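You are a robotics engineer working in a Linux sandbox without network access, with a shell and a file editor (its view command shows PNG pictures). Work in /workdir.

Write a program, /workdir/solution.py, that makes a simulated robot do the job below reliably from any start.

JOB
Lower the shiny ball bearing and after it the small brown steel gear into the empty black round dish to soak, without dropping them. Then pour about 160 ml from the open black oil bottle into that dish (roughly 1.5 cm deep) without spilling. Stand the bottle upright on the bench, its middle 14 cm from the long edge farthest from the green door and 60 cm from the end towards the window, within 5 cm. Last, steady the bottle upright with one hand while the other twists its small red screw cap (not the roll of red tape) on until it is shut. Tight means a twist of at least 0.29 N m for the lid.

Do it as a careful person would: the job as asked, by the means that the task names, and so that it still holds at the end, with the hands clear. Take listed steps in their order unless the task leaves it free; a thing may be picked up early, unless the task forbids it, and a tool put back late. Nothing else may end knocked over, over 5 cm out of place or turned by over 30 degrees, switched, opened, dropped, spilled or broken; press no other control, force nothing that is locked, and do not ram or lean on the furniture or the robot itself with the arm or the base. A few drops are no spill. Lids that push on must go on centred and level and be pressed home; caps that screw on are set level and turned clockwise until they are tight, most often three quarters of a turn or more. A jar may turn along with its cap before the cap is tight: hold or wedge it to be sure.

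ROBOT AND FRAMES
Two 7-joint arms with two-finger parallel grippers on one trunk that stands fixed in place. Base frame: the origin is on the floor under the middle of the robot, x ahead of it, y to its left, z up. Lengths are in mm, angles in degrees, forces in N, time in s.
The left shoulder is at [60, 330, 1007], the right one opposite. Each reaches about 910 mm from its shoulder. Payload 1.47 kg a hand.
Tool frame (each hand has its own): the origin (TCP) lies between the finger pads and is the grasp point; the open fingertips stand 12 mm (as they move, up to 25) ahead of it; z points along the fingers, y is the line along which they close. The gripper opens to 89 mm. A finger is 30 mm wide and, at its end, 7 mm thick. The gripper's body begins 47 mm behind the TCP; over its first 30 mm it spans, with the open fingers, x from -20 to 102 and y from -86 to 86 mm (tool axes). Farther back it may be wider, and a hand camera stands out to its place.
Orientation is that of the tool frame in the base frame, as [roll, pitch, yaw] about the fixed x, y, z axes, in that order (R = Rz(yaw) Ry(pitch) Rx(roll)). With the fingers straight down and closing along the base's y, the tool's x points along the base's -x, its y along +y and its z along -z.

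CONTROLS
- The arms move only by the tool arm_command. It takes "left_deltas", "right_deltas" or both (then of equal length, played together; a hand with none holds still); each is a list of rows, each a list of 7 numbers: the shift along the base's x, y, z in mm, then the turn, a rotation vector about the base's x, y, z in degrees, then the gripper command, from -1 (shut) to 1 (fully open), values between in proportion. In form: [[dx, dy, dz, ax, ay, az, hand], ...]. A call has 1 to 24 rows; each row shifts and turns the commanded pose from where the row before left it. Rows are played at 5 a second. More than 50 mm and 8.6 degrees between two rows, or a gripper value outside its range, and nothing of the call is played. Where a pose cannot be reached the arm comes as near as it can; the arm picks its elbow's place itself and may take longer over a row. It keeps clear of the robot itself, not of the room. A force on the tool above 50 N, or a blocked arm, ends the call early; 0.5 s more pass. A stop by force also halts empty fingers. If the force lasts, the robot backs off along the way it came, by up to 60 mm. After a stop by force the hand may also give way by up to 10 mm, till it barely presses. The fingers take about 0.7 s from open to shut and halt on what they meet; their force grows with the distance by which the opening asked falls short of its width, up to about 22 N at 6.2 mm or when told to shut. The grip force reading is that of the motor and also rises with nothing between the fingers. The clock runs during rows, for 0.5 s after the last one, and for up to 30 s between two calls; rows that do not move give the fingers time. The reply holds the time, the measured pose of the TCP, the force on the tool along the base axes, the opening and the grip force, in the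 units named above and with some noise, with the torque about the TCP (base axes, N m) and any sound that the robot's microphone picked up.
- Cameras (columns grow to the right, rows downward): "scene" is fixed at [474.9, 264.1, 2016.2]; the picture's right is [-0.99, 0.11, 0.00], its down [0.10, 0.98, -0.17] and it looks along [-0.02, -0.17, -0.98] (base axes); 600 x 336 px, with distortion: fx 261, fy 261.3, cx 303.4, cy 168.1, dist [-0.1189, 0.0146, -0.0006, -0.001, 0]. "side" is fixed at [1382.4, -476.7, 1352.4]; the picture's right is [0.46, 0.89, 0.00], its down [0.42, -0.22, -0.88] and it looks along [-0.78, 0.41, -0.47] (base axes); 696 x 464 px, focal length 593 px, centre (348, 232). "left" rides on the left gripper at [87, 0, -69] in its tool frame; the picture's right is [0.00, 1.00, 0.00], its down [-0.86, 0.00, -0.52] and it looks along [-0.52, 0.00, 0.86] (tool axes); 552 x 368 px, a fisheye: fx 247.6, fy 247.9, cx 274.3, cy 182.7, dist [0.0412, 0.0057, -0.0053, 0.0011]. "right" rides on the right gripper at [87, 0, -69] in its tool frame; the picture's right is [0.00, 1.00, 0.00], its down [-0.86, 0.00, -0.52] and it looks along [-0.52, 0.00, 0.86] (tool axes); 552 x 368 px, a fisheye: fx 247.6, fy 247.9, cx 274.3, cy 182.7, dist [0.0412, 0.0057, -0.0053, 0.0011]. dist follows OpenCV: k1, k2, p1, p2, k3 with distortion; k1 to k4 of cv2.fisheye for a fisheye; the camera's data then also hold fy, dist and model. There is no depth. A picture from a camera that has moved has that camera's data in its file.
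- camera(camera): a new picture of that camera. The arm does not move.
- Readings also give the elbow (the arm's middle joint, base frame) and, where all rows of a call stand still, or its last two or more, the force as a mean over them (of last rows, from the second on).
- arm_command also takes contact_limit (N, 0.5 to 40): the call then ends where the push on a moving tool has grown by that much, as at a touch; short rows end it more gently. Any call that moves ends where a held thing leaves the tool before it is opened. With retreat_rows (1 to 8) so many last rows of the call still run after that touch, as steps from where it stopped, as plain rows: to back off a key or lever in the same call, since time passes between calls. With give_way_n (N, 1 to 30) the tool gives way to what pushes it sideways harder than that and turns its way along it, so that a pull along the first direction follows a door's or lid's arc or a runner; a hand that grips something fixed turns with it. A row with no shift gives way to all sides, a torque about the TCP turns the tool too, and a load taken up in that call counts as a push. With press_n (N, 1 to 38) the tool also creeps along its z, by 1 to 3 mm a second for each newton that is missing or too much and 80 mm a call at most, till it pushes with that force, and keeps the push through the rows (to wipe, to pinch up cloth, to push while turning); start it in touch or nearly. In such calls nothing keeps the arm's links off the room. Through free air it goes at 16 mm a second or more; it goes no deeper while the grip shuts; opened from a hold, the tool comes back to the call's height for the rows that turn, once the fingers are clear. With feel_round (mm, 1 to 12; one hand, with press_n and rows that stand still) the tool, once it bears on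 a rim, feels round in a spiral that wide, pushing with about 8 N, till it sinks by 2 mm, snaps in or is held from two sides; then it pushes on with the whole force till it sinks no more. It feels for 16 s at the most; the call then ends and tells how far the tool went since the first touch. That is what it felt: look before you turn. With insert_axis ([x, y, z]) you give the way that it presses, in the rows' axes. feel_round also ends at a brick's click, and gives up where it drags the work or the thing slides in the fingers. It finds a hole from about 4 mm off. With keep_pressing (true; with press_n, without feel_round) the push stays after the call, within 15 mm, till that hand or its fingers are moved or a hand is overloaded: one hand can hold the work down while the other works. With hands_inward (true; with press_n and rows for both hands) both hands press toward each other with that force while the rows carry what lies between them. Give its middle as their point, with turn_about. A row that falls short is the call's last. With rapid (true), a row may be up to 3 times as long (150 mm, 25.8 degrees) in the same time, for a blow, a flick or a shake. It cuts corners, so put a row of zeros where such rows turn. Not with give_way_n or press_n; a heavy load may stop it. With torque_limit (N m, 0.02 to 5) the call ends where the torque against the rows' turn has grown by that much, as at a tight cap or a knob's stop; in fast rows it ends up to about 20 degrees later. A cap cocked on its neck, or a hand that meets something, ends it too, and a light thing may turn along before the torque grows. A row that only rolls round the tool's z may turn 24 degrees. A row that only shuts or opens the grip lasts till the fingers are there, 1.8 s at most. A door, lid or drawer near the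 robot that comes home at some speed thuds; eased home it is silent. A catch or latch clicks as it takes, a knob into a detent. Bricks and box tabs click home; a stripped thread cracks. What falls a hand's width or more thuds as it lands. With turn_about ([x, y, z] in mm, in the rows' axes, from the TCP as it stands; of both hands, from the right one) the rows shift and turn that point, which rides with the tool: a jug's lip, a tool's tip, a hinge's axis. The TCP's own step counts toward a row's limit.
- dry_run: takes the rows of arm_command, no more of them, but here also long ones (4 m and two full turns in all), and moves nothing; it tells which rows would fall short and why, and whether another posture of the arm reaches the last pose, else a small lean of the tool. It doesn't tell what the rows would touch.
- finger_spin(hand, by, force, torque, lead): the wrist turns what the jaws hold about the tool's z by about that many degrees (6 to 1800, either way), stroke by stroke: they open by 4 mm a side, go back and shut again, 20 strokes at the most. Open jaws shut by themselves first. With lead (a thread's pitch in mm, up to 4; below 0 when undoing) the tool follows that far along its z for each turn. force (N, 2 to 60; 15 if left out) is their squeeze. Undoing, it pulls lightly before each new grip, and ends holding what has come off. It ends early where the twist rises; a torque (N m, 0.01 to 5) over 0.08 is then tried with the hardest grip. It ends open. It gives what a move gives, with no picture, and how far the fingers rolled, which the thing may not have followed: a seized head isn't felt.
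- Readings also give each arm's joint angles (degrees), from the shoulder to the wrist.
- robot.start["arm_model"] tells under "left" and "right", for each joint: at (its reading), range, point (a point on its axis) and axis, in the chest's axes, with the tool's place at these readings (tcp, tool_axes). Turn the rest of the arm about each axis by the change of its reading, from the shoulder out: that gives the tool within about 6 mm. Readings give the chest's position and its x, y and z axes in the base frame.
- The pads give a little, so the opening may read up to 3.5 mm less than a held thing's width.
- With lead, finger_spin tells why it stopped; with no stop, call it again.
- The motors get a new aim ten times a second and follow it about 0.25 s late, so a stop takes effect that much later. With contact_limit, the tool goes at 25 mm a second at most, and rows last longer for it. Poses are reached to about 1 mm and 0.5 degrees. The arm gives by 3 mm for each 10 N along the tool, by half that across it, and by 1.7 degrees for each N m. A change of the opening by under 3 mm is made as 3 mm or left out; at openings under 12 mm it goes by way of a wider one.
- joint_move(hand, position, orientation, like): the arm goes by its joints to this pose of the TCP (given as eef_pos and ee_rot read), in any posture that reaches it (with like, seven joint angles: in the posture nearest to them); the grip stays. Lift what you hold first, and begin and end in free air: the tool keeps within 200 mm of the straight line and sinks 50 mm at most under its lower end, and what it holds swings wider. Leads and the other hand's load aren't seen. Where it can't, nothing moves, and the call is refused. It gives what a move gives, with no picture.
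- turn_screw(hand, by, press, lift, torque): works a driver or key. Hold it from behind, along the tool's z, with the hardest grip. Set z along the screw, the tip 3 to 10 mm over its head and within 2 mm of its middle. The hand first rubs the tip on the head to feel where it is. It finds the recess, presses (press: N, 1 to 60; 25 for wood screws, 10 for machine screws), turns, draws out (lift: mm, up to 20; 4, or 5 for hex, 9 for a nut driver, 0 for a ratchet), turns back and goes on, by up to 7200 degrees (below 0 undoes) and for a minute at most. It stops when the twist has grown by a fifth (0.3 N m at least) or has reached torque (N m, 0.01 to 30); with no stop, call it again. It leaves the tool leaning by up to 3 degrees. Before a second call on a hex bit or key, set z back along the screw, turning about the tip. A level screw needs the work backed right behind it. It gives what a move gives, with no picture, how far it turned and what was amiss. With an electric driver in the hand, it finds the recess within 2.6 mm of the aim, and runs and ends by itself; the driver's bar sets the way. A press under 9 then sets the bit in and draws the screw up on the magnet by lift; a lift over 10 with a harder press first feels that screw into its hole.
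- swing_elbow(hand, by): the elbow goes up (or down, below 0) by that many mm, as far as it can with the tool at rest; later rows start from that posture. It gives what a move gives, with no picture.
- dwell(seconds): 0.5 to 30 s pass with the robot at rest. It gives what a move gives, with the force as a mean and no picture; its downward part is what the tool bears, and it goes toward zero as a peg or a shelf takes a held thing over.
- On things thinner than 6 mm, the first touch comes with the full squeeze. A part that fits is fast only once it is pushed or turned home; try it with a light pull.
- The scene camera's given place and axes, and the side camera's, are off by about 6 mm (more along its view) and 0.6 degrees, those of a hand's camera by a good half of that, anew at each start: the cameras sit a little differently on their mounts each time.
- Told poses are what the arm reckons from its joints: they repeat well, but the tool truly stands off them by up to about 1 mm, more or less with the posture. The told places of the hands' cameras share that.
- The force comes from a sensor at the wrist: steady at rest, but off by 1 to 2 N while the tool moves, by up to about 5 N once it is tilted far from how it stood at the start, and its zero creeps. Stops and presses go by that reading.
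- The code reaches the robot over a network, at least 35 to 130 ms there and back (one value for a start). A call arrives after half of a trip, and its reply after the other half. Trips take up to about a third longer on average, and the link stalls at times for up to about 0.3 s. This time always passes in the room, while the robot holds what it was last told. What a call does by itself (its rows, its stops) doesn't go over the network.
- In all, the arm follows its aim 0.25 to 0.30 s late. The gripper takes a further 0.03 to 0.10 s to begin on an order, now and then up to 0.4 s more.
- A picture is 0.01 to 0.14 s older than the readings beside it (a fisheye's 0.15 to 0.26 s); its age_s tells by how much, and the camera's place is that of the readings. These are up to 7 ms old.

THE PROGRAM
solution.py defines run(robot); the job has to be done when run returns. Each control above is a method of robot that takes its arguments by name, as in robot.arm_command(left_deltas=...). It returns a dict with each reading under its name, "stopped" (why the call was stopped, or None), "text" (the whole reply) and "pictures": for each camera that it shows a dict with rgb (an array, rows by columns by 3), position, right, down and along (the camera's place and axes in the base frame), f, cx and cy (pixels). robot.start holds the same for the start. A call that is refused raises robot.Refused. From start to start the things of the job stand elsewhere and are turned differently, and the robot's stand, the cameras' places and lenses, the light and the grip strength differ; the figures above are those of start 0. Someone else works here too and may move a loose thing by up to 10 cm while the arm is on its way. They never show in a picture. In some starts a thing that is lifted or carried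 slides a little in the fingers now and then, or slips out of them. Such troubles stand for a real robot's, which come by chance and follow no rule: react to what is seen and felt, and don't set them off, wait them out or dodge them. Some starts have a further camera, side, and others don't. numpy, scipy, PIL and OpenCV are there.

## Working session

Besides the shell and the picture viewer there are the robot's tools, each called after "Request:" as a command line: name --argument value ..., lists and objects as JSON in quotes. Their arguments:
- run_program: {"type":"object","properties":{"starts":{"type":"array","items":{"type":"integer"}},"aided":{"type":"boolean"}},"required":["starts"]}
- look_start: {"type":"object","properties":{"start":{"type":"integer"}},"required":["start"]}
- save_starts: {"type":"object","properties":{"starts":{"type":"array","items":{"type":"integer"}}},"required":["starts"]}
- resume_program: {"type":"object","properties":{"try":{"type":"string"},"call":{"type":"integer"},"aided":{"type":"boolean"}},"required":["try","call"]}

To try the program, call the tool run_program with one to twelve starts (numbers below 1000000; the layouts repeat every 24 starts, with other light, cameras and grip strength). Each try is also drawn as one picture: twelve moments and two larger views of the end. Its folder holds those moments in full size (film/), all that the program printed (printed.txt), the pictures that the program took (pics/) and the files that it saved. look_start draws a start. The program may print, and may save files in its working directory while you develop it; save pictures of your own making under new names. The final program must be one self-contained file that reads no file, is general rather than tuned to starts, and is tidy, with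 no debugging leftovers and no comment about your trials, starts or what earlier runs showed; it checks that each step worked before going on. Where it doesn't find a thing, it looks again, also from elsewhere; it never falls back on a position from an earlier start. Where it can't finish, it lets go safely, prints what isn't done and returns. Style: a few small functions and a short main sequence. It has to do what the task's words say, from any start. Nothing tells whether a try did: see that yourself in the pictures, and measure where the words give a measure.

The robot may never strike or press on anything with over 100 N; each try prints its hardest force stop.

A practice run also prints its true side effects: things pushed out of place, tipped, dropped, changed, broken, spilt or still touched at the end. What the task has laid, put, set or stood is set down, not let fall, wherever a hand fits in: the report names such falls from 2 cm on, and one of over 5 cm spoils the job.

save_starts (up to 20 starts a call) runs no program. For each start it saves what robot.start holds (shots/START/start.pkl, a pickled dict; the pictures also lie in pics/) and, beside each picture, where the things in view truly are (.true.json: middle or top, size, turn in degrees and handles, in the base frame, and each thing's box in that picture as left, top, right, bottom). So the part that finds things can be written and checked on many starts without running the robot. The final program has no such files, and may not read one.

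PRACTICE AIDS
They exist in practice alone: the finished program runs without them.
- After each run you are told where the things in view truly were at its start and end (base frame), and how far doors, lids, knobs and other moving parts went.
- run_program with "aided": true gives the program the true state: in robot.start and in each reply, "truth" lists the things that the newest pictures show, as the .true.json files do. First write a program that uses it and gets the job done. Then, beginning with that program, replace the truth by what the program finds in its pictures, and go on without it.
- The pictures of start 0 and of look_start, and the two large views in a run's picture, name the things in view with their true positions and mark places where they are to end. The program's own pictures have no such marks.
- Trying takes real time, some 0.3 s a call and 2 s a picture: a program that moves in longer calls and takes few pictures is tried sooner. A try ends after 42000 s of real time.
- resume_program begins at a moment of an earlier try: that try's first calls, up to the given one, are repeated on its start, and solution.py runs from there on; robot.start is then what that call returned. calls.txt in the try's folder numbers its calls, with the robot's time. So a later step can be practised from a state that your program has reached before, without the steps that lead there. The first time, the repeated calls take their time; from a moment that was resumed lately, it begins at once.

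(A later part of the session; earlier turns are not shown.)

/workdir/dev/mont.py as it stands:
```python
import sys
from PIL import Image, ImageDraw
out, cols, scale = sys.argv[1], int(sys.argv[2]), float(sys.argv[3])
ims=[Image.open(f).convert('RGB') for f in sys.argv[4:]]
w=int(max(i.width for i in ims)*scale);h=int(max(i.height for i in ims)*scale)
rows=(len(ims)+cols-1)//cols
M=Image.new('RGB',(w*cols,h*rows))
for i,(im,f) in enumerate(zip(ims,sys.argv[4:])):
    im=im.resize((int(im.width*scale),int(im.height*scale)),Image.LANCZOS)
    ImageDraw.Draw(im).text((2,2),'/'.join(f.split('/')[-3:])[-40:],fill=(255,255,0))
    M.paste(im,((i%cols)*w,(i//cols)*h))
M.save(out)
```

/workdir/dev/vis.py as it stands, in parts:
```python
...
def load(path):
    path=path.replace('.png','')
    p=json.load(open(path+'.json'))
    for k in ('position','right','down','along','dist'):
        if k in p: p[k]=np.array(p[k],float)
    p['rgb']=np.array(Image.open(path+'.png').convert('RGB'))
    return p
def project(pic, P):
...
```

```bash
cd /workdir; for s in 14 4; do grep -v "^ rt" runs/007_start$s/printed.txt | sed -E "s/'size': \[[^]]*\], //g; s/ q \[[^]]*\]//; s/'name': //g; s/stopped in row.*//" | cut -c1-260 | head -24; echo; done; grep -E "expect|bench|floor|STOP" runs/007_start1/printed.txt runs/007_start7/printed.txt -h | sed -E "s/ q \[[^]]*\]//; s/stopped in row.*//" | cut -c1-170; cd runs/007_start14/pics; ls *right.png | tr '\n' ' '; python3 /workdir/dev/mont.py /workdir/pics/a.png 3 1 $(ls *right.png | tail -n +3 | head -9)
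```

```text
cap held rt 26 t 17.9 p [650.8, -150.1, 780.9] [180.0, 0.1, 0.0] F [-0.17, 0.32, 0.27] M [-0.07, -0.04, 0.0] w 39.7 27.8 
{'lid', 'centre': [649.0, -178.0, 1030.0], 'yaw': 90.0, 'tilt': 0, 'foot_top_z': [1019.0, 1041.0]} [ 650.  -179.2 1050.1]
{'oil bottle', 'centre': [630.0, -9.0, 861.0], 'yaw': -51.0, 'tilt': 0, 'foot_top_z': [750.0, 973.0]}
steady rt 65 t 36.3 p [616.0, 9.8, 849.4] [179.3, -75.0, -50.3] F [-0.25, -0.52, 0.34] M [0.07, 0.05, -0.01] w 56.1 27.8 
{'oil bottle', 'centre': [631.0, -9.0, 862.0], 'yaw': -51.0, 'tilt': 0, 'foot_top_z': [750.0, 973.0]}
{'lid', 'centre': [630.0, -8.0, 991.0], 'yaw': 90.0, 'tilt': 0, 'foot_top_z': [980.0, 1002.0]} {'oil bottle', 'centre': [631.0, -9.0, 862.0], 'yaw': -51.0, 'tilt': 0, 'foot_top_z': [750.0, 973.0]}
STOP 
down rt 97 t 46.7 p [630.7, -9.8, 988.9] [-179.9, 0.0, 0.0] F [0.3, 0.4, 0.3] M [-0.05, -0.03, -0.01] w 39.7 28.4 
   TEXT ["right joints allow a turn about the tool's z of: [150.0, -220.0]", "
{'lid', 'centre': [630.0, -9.0, 969.0], 'yaw': 90.0, 'tilt': 0, 'foot_top_z': [958.0, 980.0]} {'oil bottle', 'centre': [631.0, -9.0, 862.0], 'yaw': -51.0, 'tilt': 0, 'foot_top_z': [750.0, 973.0]}
spin rt 179 t 73.7 p [631.7, -9.8, 986.1] [179.8, 0.5, -26.8] F [-0.36, 0.24, -0.17] M [-0.02, -0.05, 0.0] w 59.5 0.1 the twist at the wrist rose to the torque asked for
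   TEXT ['fingers rolled: 260.0', 'strokes: 4', 'stopped: the twist at the wrist rose to the torque asked for']
{'lid', 'centre': [631.0, -8.0, 966.0], 'yaw': -175.0, 'tilt': 0, 'foot_top_z': [955.0, 977.0]} {'oil bottle', 'centre': [631.0, -8.0, 862.0], 'yaw': -51.0, 'tilt': 0, 'foot_top_z': [750.0, 973.0]}
spin rt 210 t 86.7 p [632.0, -9.9, 986.1] [179.7, 0.5, -29.2] F [-0.17, 0.12, -0.13] M [-0.05, -0.04, 0.0] w 58.3 0.3 the twist at the wrist rose to the torque asked for
   TEXT ['fingers rolled: 1.0', 'strokes: 2', 'stopped: the twist at the wrist rose to the torque asked for']
{'lid', 'centre': [631.0, -8.0, 966.0], 'yaw': 179.0, 'tilt': 0, 'foot_top_z': [954.0, 977.0]} {'oil bottle', 'centre': [631.0, -9.0, 862.0], 'yaw': -51.0, 'tilt': 0, 'foot_top_z': [750.0, 973.0]}
spin rt 242 t 99.7 p [631.5, -9.9, 986.4] [179.7, 0.5, -31.4] F [-0.11, 0.27, -0.14] M [-0.05, -0.03, -0.01] w 58.0 0.0 the twist at the wrist rose to the torque asked for
   TEXT ['fingers rolled: 1.0', 'strokes: 2', 'stopped: the twist at the wrist rose to the torque asked for']
{'lid', 'centre': [631.0, -9.0, 966.0], 'yaw': 178.0, 'tilt': 0, 'foot_top_z': [954.0, 977.0]} {'oil bottle', 'centre': [631.0, -9.0, 862.0], 'yaw': -53.0, 'tilt': 0, 'foot_top_z': [750.0, 973.0]}
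spin rt 273 t 112.7 p [631.0, -9.6, 986.8] [179.8, 0.5, -33.8] F [-0.29, 0.12, -0.02] M [-0.02, -0.04, -0.01] w 58.3 0.1 the twist at the wrist rose to the torque asked for
   TEXT ['fingers rolled: 1.0', 'strokes: 2', 'stopped: the twist at the wrist rose to the torque asked for']
{'lid', 'centre': [631.0, -9.0, 966.0], 'yaw': 178.0, 'tilt': 0, 'foot_top_z': [954.0, 977.0]} {'oil bottle', 'centre': [631.0, -9.0, 862.0], 'yaw': -53.0, 'tilt': 0, 'foot_top_z': [750.0, 973.0]}
{'lid', 'centre': [631.0, -9.0, 965.0], 'yaw': 178.0, 'tilt': 0, 'foot_top_z': [954.0, 976.0]} {'oil bottle', 'centre': [631.0, -9.0, 861.0], 'yaw': -53.0, 'tilt': 0, 'foot_top_z': [750.0, 973.0]}
end rt 296 t 124.2 p [629.8, -9.8, 1054.9] [-179.8, 0.2, -6.7] F [-0.06, -0.02, -0.32] M [-0.02, 0.0, 0.0] w 70.4 0.1 

cap held rt 25 t 18.4 p [600.2, -199.6, 780.9] [180.0, -0.1, 0.0] F [0.32, -0.32, -0.34] M [0.04, 0.05, -0.01] w 39.7 27.8 
{'lid', 'centre': [600.0, -230.0, 1030.0], 'yaw': 90.0, 'tilt': 0, 'foot_top_z': [1019.0, 1041.0]} [ 600.  -230.6 1049.7]
{'oil bottle', 'centre': [646.0, -51.0, 861.0], 'yaw': 114.0, 'tilt': 0, 'foot_top_z': [750.0, 973.0]}
steady rt 57 t 35.4 p [636.5, -30.8, 850.2] [180.0, -74.7, -66.2] F [-0.98, -0.47, 0.09] M [0.06, -0.04, 0.11] w 56.0 27.5 
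{'oil bottle', 'centre': [646.0, -51.0, 862.0], 'yaw': 114.0, 'tilt': 0, 'foot_top_z': [750.0, 973.0]}
{'lid', 'centre': [650.0, -51.0, 991.0], 'yaw': 90.0, 'tilt': 0, 'foot_top_z': [980.0, 1002.0]} {'oil bottle', 'centre': [646.0, -51.0, 862.0], 'yaw': 114.0, 'tilt': 0, 'foot_top_z': [750.0, 973.0]}
STOP 
down rt 84 t 44.1 p [649.1, -51.7, 1003.9] [179.9, -0.2, -0.1] F [0.4, 0.4, -0.1] M [-0.06, 0.06, 0.0] w 39.7 27.7 
   TEXT ["right joints allow a turn about the tool's z of: [160.0, -210.0]", "
{'lid', 'centre': [649.0, -52.0, 984.0], 'yaw': 90.0, 'tilt': 0, 'foot_top_z': [973.0, 995.0]} {'oil bottle', 'centre': [646.0, -51.0, 862.0], 'yaw': 114.0, 'tilt': 0, 'foot_top_z': [750.0, 973.0]}
feel rt 120 t 54.2 p [646.3, -49.5, 988.4] [179.7, -0.1, -0.1] F [0.4, -0.48, 6.2] M [0.0, 0.04, -0.03] w 39.7 27.5 
   TEXT ["right joints allow a turn about the tool's z of: [160.0, -210.0]", 'the right tool went since the first touch: [-3.0, 2.3, -15.3]', '
{'lid', 'centre': [647.0, -50.0, 969.0], 'yaw': 90.0, 'tilt': 0, 'foot_top_z': [958.0, 980.0]} {'oil bottle', 'centre': [646.0, -50.0, 862.0], 'yaw': 113.0, 'tilt': 0, 'foot_top_z': [750.0, 974.0]}
spin rt 198 t 81.9 p [647.0, -49.9, 985.7] [179.8, 0.3, -29.4] F [0.51, 0.23, -0.65] M [-0.03, 0.07, -0.01] w 58.3 0.0 the twist at the wrist rose to the torque asked for
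   TEXT ['fingers rolled: 244.0', 'strokes: 4', 'stopped: the twist at the wrist rose to the torque asked for']
{'lid', 'centre': [646.0, -50.0, 966.0], 'yaw': -174.0, 'tilt': 0, 'foot_top_z': [955.0, 977.0]} {'oil bottle', 'centre': [646.0, -50.0, 862.0], 'yaw': 112.0, 'tilt': 0, 'foot_top_z': [750.0, 973.0]}
spin rt 231 t 95.0 p [646.8, -49.9, 985.8] [179.9, 0.3, -32.6] F [0.81, 0.06, -0.71] M [0.01, 0.12, -0.01] w 58.3 0.1 the twist at the wrist rose to the torque asked for
   TEXT ['fingers rolled: 1.0', 'strokes: 2', 'stopped: the twist at the wrist rose to the torque asked for']
{'lid', 'centre': [646.0, -50.0, 966.0], 'yaw': 179.0, 'tilt': 0, 'foot_top_z': [955.0, 977.0]} {'oil bottle', 'centre': [646.0, -50.0, 862.0], 'yaw': 112.0, 'tilt': 0, 'foot_top_z': [750.0, 973.0]}
spin rt 264 t 108.1 p [646.9, -49.8, 986.1] [-179.8, 0.2, -35.4] F [0.65, 0.19, -0.26] M [-0.04, 0.07, -0.02] w 58.3 0.0 the twist at the wrist rose to the torque asked for
   TEXT ['fingers rolled: 1.0', 'strokes: 2', 'stopped: the twist at the wrist rose to the torque asked for']
{'lid', 'centre': [646.0, -50.0, 966.0], 'yaw': 179.0, 'tilt': 0, 'foot_top_z': [955.0, 977.0]} {'oil bottle', 'centre': [646.0, -50.0, 862.0], 'yaw': 112.0, 'tilt': 0, 'foot_top_z': [750.0, 973.0]}
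spin rt 301 t 121.2 p [645.9, -49.6, 986.8] [-179.8, 0.2, -38.3] F [0.61, 0.05, -0.35] M [-0.03, 0.07, -0.02] w 58.3 0.2 the twist at the wrist rose to the torque asked for
   TEXT ['fingers rolled: 1.0', 'strokes: 2', 'stopped: the twist at the wrist rose to the torque asked for']

new ball bearing [ 760. -168.  755.] lean 46.416104130602136 expect [ 754.49 -169.28  776.09]
STOP 
bench rt 25 t 18.4 p [753.9, -169.3, 776.2] [-179.7, -46.5, 12.8] F [0.3, -0.2, 0.7] M [0.02, 0.0, 0.05] w 52.0 0.0 
STOP 
floor rt 50 t 31.2 p [894.8, -96.7, 796.7] [179.9, -46.2, 15.5] F [0.2, -0.4, 0.0] M [0.03, 0.03, 0.06] w 31.6 27.5 
steel gear [ 748. -247.  756.] lean 23.632916304004823 expect [ 749.94 -246.77  774.52]
STOP 
bench rt 75 t 49.5 p [749.7, -247.0, 774.9] [180.0, -23.7, 6.9] F [0.2, -0.2, 0.5] M [0.04, -0.02, 0.02] w 62.0 0.2 
STOP 
floor rt 103 t 63.6 p [858.8, -198.1, 782.9] [-179.9, -23.5, 9.5] F [0.5, 0.0, 0.2] M [0.0, -0.05, 0.02] w 42.0 27.9 
new ball bearing [584.  -4. 755.] lean 43.723086946858984 expect [580.09  -6.43 776.33]
STOP 
bench rt 24 t 18.2 p [580.1, -6.3, 776.4] [-180.0, -43.7, 31.9] F [-0.7, -0.8, -0.6] M [0.09, -0.12, 0.01] w 52.1 0.0 
STOP 
floor rt 52 t 33.3 p [873.9, -43.9, 783.4] [180.0, -43.6, 19.2] F [-1.0, -1.0, -0.7] M [0.1, -0.17, 0.05] w 31.5 25.3 
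steel gear [ 614. -311.  756.] lean 29.49744202308046 expect [ 614.71 -310.98  774.96]
STOP 
bench rt 76 t 51.7 p [614.5, -311.0, 775.1] [-180.0, -29.4, 2.2] F [-0.4, -0.5, -0.5] M [0.05, -0.06, 0.03] w 62.3 0.0 
STOP 
floor rt 106 t 68.0 p [843.3, -53.9, 782.7] [179.7, -29.5, 19.5] F [-0.4, 0.0, -0.5] M [0.03, -0.14, -0.02] w 41.6 24.9 
000_right.png 007_right.png 012_right.png 017_right.png 020_right.png 036_right.png 040_right.png 043_right.png 047_right.png 051_right.png 055_right.png 059_right.png 063_right.png 
```

View /workdir/pics/a.png

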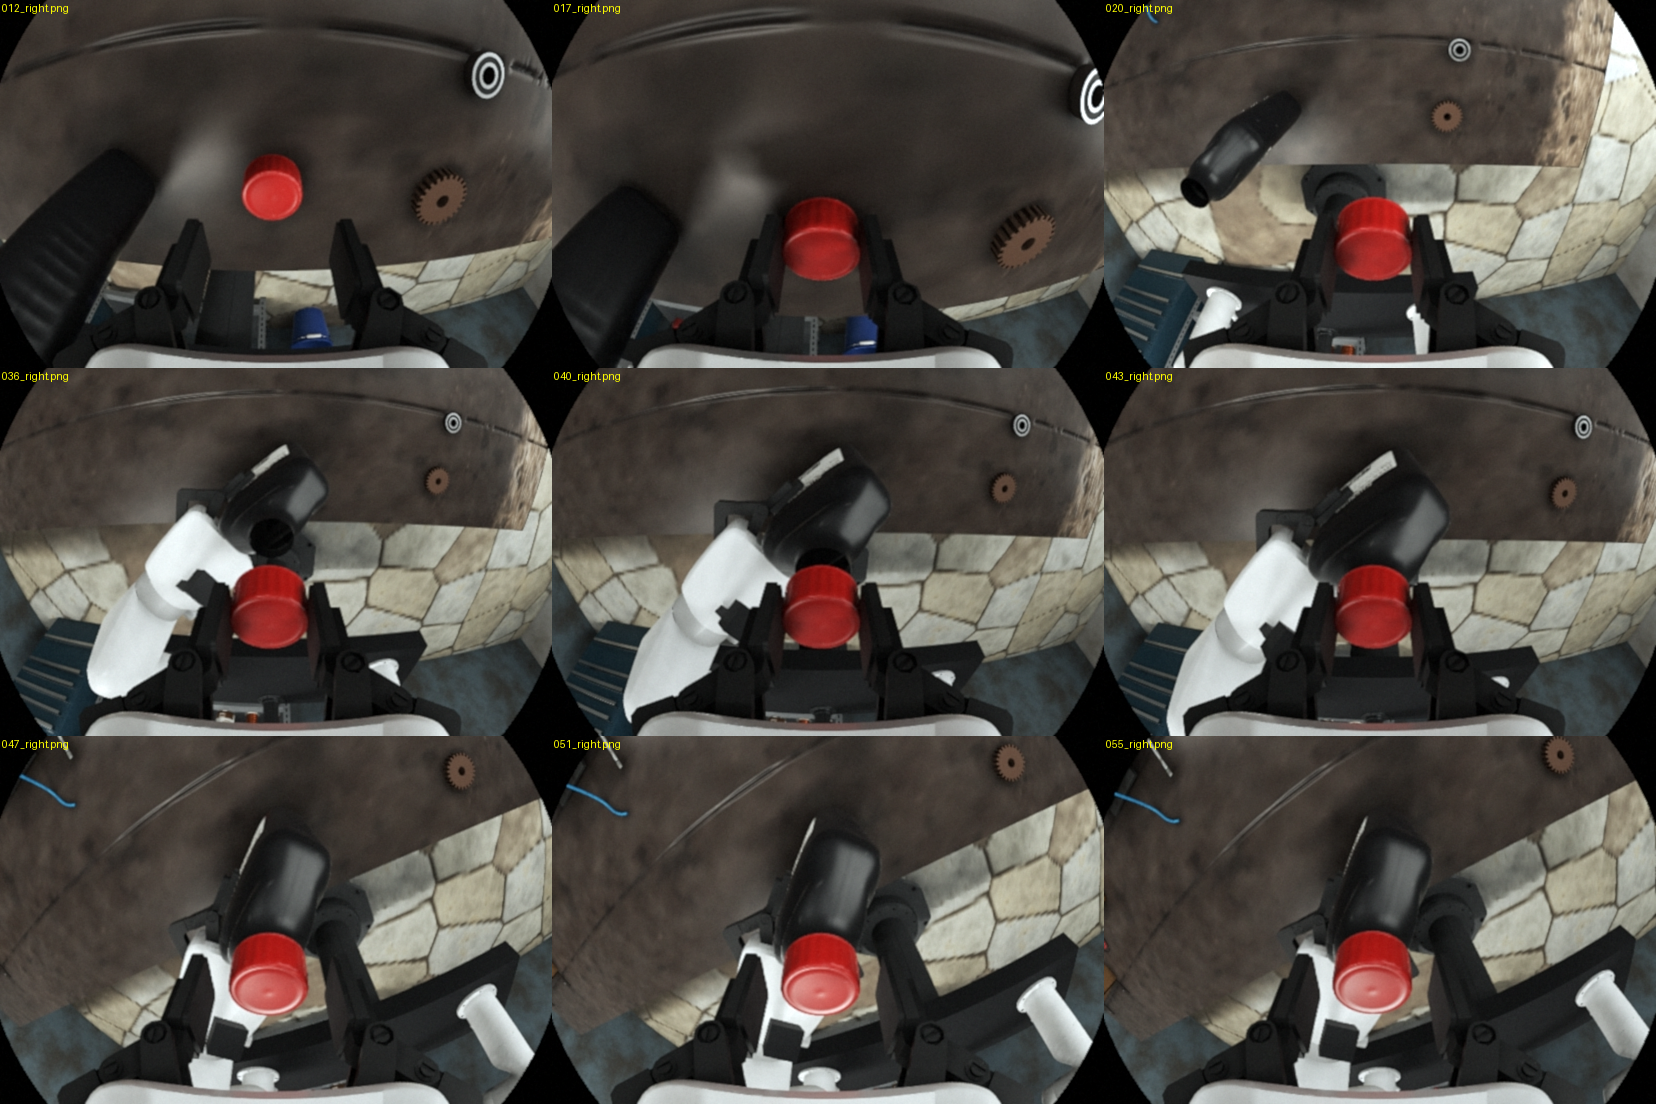

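```bash
cd /workdir; python3 - <<'E'
import sys; sys.path.insert(0,'dev')
from vis import *
d='runs/006_start6/pics/'
out=[]
for f in ('065_left','182_left','191_right'):
    p=load(d+f)
    # unrolled inner wall: angle along x, height along y
    A,H=np.meshgrid(np.radians(np.arange(0,360,0.25)),np.arange(52,-6,-0.2))
    r=57+6.5*(H-4)/42
    P=np.stack([744+r*np.cos(A),-140+r*np.sin(A),750+H],-1)
    uv=project(p,P).astype(np.float32)
    im=cv2.remap(p['rgb'],uv[...,0],uv[...,1],cv2.INTER_CUBIC).astype(float)
    im=np.clip(im*4,0,255).astype(np.uint8)
    for h in (46,19,4): im[int((52-h)*5),::8]=(0,255,0)
    out.append(im)
Image.fromarray(np.vstack(out)).save('pics/b.png')
E
grep -E "^(up|over|floor|held)|dish" runs/007_start1/printed.txt | sed -E "s/'size': \[[^]]*\], //g; s/ q \[[^]]*\]//; s/'name': //g; s/stopped in row.*//" | cut -c1-230 | head -8
cd runs/007_start7/pics; ls *right.png | tr '\n' ' '; python3 /workdir/dev/mont.py /workdir/pics/a.png 3 1 $(ls *right.png | sed -n '2,3p;5,6p;8,9p;11,13p')
```

```text
held rt 28 t 20.2 p [752.6, -169.7, 779.1] [179.3, -46.5, 13.5] F [0.32, -0.21, 0.45] M [0.02, 0.03, 0.05] w 32.0 28.0 
up rt 36 t 23.9 p [752.7, -169.1, 839.1] [179.8, -46.3, 13.2] F [0.28, -0.16, -0.12] M [0.0, 0.02, 0.03] w 31.6 27.8 
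{'new ball bearing', 'centre': [760.0, -168.0, 815.0], 'yaw': 108.0, 'tilt': 0, 'foot_top_z': [810.0, 820.0]} {'black parts dish', 'centre': [878.0, -190.0, 773.0], 'yaw': 12.0, 'tilt': 0, 'foot_top_z': [750.0, 796.0]}
over rt 43 t 27.1 p [894.8, -99.0, 839.0] [-179.5, -46.5, 15.1] F [0.21, -0.18, -0.19] M [0.01, 0.01, 0.04] w 31.6 28.6 
[894.92 -97.68 779.07] {'new ball bearing', 'centre': [902.0, -97.0, 815.0], 'yaw': 110.0, 'tilt': 1, 'foot_top_z': [810.0, 820.0]} {'black parts dish', 'centre': [878.0, -190.0, 773.0], 'yaw': 12.0, 'tilt': 0, 'foot_top_z': [750.
floor rt 50 t 31.2 p [894.8, -96.7, 796.7] [179.9, -46.2, 15.5] F [0.2, -0.4, 0.0] M [0.03, 0.03, 0.06] w 31.6 27.5 
{'new ball bearing', 'centre': [902.0, -95.0, 773.0], 'yaw': 110.0, 'tilt': 0, 'foot_top_z': [768.0, 778.0]} {'black parts dish', 'centre': [877.0, -192.0, 773.0], 'yaw': 12.0, 'tilt': 0, 'foot_top_z': [750.0, 796.0]}
{'new ball bearing', 'centre': [904.0, -100.0, 755.0], 'yaw': 113.0, 'tilt': 0, 'foot_top_z': [750.0, 760.0]} {'black parts dish', 'centre': [877.0, -195.0, 773.0], 'yaw': 12.0, 'tilt': 0, 'foot_top_z': [750.0, 796.0]}
000_right.png 011_right.png 019_right.png 022_right.png 026_right.png 030_right.png 035_right.png 044_right.png 052_right.png 055_right.png 059_right.png 063_right.png 068_right.png 
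```

View /workdir/pics/a.png

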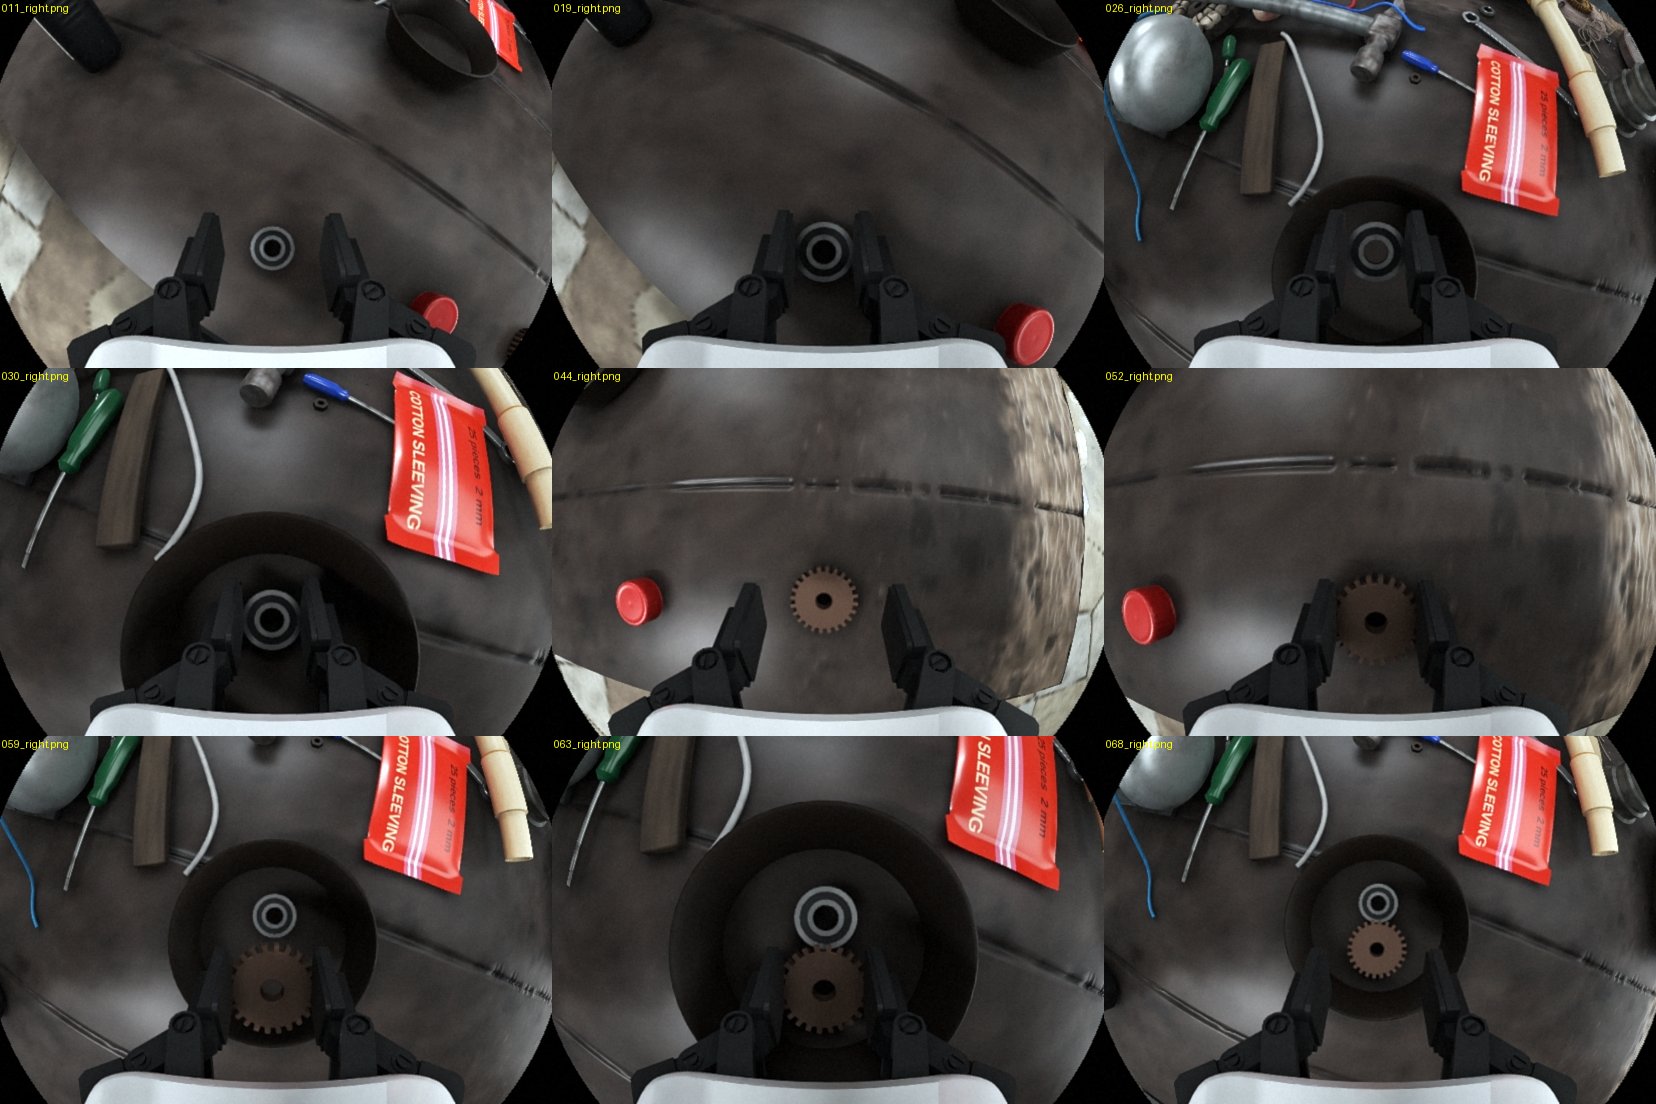

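View /workdir/pics/b.png

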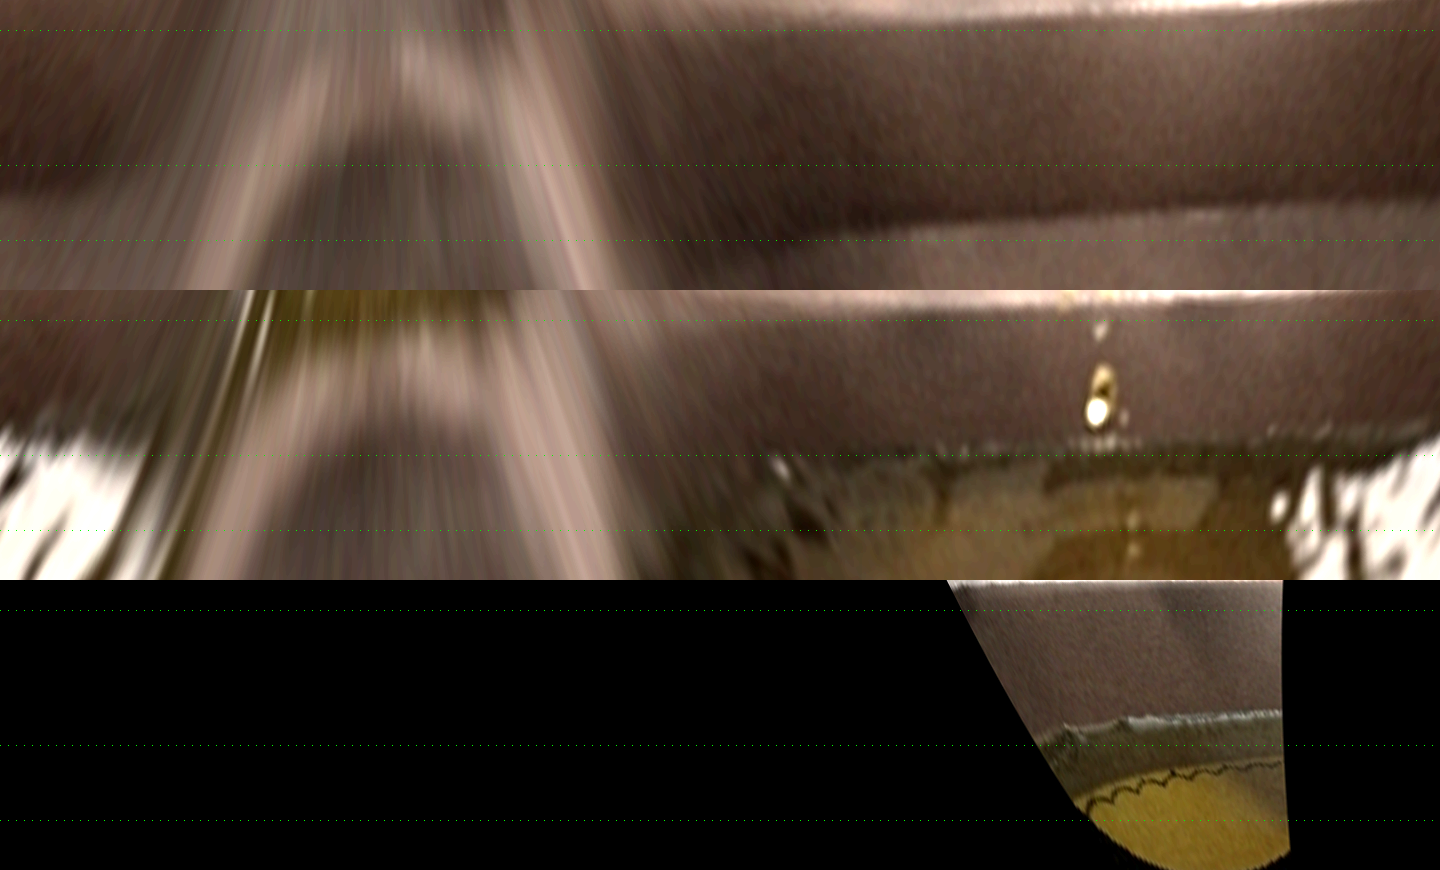

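```bash
cd /workdir; ls; ls dev runs; cat dev/base.py; cat dev/kin.py; cat dev/vis.py
```

```text
dev
pics
runs
shots
solution.py
start0
tab.py
dev:
base.py
e1.py
e2.py
e3.py
e4.py
kin.py
mont.py
vis.py

runs:
003_start0
004_start10
005_start6
006_start6
007_start1
007_start14
007_start17
007_start4
007_start7
import numpy as np, cv2, pickle, os, time
T0=time.time()
from scipy.spatial.transform import Rotation as Rot
np.set_printoptions(precision=2, suppress=True, linewidth=160)
def V(*a): return np.array(a, float)
def rz(d): return Rot.from_euler('z', d, degrees=True).as_matrix()
def tool(heading, lean, roll=0):
    """fingers down, leaning out by lean toward heading; camera on the far/upper side"""
    return rz(heading) @ Rot.from_euler('y', -lean, degrees=True).as_matrix() @ np.diag([1., -1, -1]) @ rz(roll)
class Bot:
    def __init__(s, robot):
        s.r = robot; s.last = robot.start
        s.grip = {h: min(1, robot.start[h+'_width']/44.4-1) for h in ('left','right')}
        s.n = 0
    def pos(s, h): return np.array(s.last[h+'_eef_pos'], float)
    def rot(s, h): return Rot.from_euler('xyz', s.last[h+'_ee_rot'], degrees=True).as_matrix()
    def call(s, name, **k):
        r = getattr(s.r, name)(**k)
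        if 'left_eef_pos' in r: s.last = r
        return r
    def rows(s, h, p, R, step=35, turn=7):
        p0, R0 = s.pos(h), s.rot(h)
        d = np.asarray(p, float)-p0
        w = Rot.from_matrix((R0 if R is None else R) @ R0.T).as_rotvec(degrees=True)
        n = int(max(1, np.ceil(np.linalg.norm(d)/step), np.ceil(np.linalg.norm(w)/turn)))
        return [[*map(float, d/n), *map(float, w/n), float(s.grip[h])]]*n
    def move(s, h, p, R=None, step=35, turn=7, **k):
        rows = s.rows(h, p, R, step, turn)
        for i in range(0, len(rows), 24):
            r = s.call('arm_command', **{h+'_deltas': rows[i:i+24]}, **k)
            if r['stopped']:
                print('STOP', r['stopped']); break
        return r
    def width(s, h, w, n=1):
        s.grip[h] = float(np.clip(w/44.4-1, -1, 1))
        return s.call('arm_command', **{h+'_deltas': [[0,0,0,0,0,0,s.grip[h]]]*n})
    def pic(s, cam, tag=''):
        r = s.call('camera', camera=cam)
        return r['pictures'][cam]
    def jm(s, h, p, R):
        sg = 1 if h=='right' else -1
        q, e = ik(s.r.start['arm_model'][h], np.asarray(p,float), R, [sg*np.degrees(np.arctan2(p[1]+330*sg-0.0, p[0]-60)),30,0,100,0,30,0])
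        return s.call('joint_move', hand=h, position=[float(x) for x in p], orientation=[float(x) for x in Rot.from_matrix(R).as_euler('xyz',degrees=True)], like=[float(x) for x in q])
    def look(s, cam):
        s.call('dwell', seconds=0.5)
        return s.pic(cam)
    def truth(s, name):
        for t in s.last.get('truth', []):
            if t['name']==name: return t
    def show(s, h, tag=''):
        r = s.last
        print(tag, 'rt', round(time.time()-T0), 't', r['time_s'], 'p', r[h+'_eef_pos'], r[h+'_ee_rot'], 'F', r.get(h+'_mean force', r[h+'_force']), 'M', r[h+'_moment'], 'w', r[h+'_width'], r[h+'_finger_force'], 'q', r[h+'_joint angles'], r['stopped'] or '', flush=True)
    def extra(s):
        print('   TEXT', [l for l in s.last['text'].split('\n') if not l.startswith(('left_','right_','time_s','chest'))], flush=True)
def fk(m, q):
    R, t = np.eye(3), np.zeros(3); pts, axs = [], []
    for p, a, d in zip(np.array(m['point']), np.array(m['axis']), np.asarray(q)-m['at']):
        a = a/np.linalg.norm(a)
        pts.append(R@p+t); axs.append(R@a)
        S = cv2.Rodrigues(a*np.radians(d))[0]
        t = t+R@(p-S@p); R = R@S
    up = V(0,0,1007)
    return R@m['tcp']+t+up, R@np.array(m['tool_axes']).T, np.array(pts)+up, np.array(axs)
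def ik(m, p, R, q0, n=100):
    q = np.array(q0, float); lo, hi = np.array(m['range']).T
    for _ in range(n):
        t, S, pts, axs = fk(m, q)
        e = np.r_[p-t, 300*Rot.from_matrix(R@S.T).as_rotvec()]
        if np.linalg.norm(e) < .3: break
        J = np.vstack([np.cross(axs, t-pts).T, 300*axs.T])
        dq = np.degrees(J.T@np.linalg.solve(J@J.T+100*np.eye(6), e))
        q = np.clip(q+dq*min(1, 15/abs(dq).max()), lo, hi)
    return q, np.linalg.norm(e)
import numpy as np, cv2, json
from PIL import Image
def load(path):
    path=path.replace('.png','')
    p=json.load(open(path+'.json'))
    for k in ('position','right','down','along','dist'):
        if k in p: p[k]=np.array(p[k],float)
    p['rgb']=np.array(Image.open(path+'.png').convert('RGB'))
    return p
def project(pic, P):
    d=np.asarray(P,float)-pic['position']
    x,y,z=d@pic['right'],d@pic['down'],d@pic['along']
    k=pic.get('dist',np.zeros(5))
    if pic.get('model')=='fisheye':
        r=np.hypot(x,y)+1e-9; t=np.arctan2(r,z); t2=t*t
        s=t*(1+t2*(k[0]+t2*(k[1]+t2*(k[2]+t2*k[3]))))/r
        u,v=x*s,y*s
    else:
        z=np.maximum(z,1e-6); x,y=x/z,y/z; r2=x*x+y*y
        s=1+r2*(k[0]+r2*(k[1]+r2*k[4]))
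        u=x*s+2*k[2]*x*y+k[3]*(r2+2*x*x); v=y*s+k[2]*(r2+2*y*y)+2*k[3]*x*y
    return np.stack([pic['cx']+pic['f']*u,pic['cy']+pic.get('fy',pic['f'])*v],-1)
def plane(pic,o,eu,ev,nu,nv):
    U,W=np.meshgrid(np.arange(nu),np.arange(nv))
    P=np.asarray(o,float)+U[...,None]*np.asarray(eu,float)+W[...,None]*np.asarray(ev,float)
    uv=project(pic,P).astype(np.float32)
    return cv2.remap(pic['rgb'],uv[...,0],uv[...,1],cv2.INTER_CUBIC)
def gam(im,g=0.55): return (255*(im/255.)**g).astype(np.uint8)
def grid(im,step,col=(0,255,0)):
    o=im.copy(); o[::step]=col; o[:,::step]=col
    return cv2.addWeighted(im,0.75,o,0.25,0)
```

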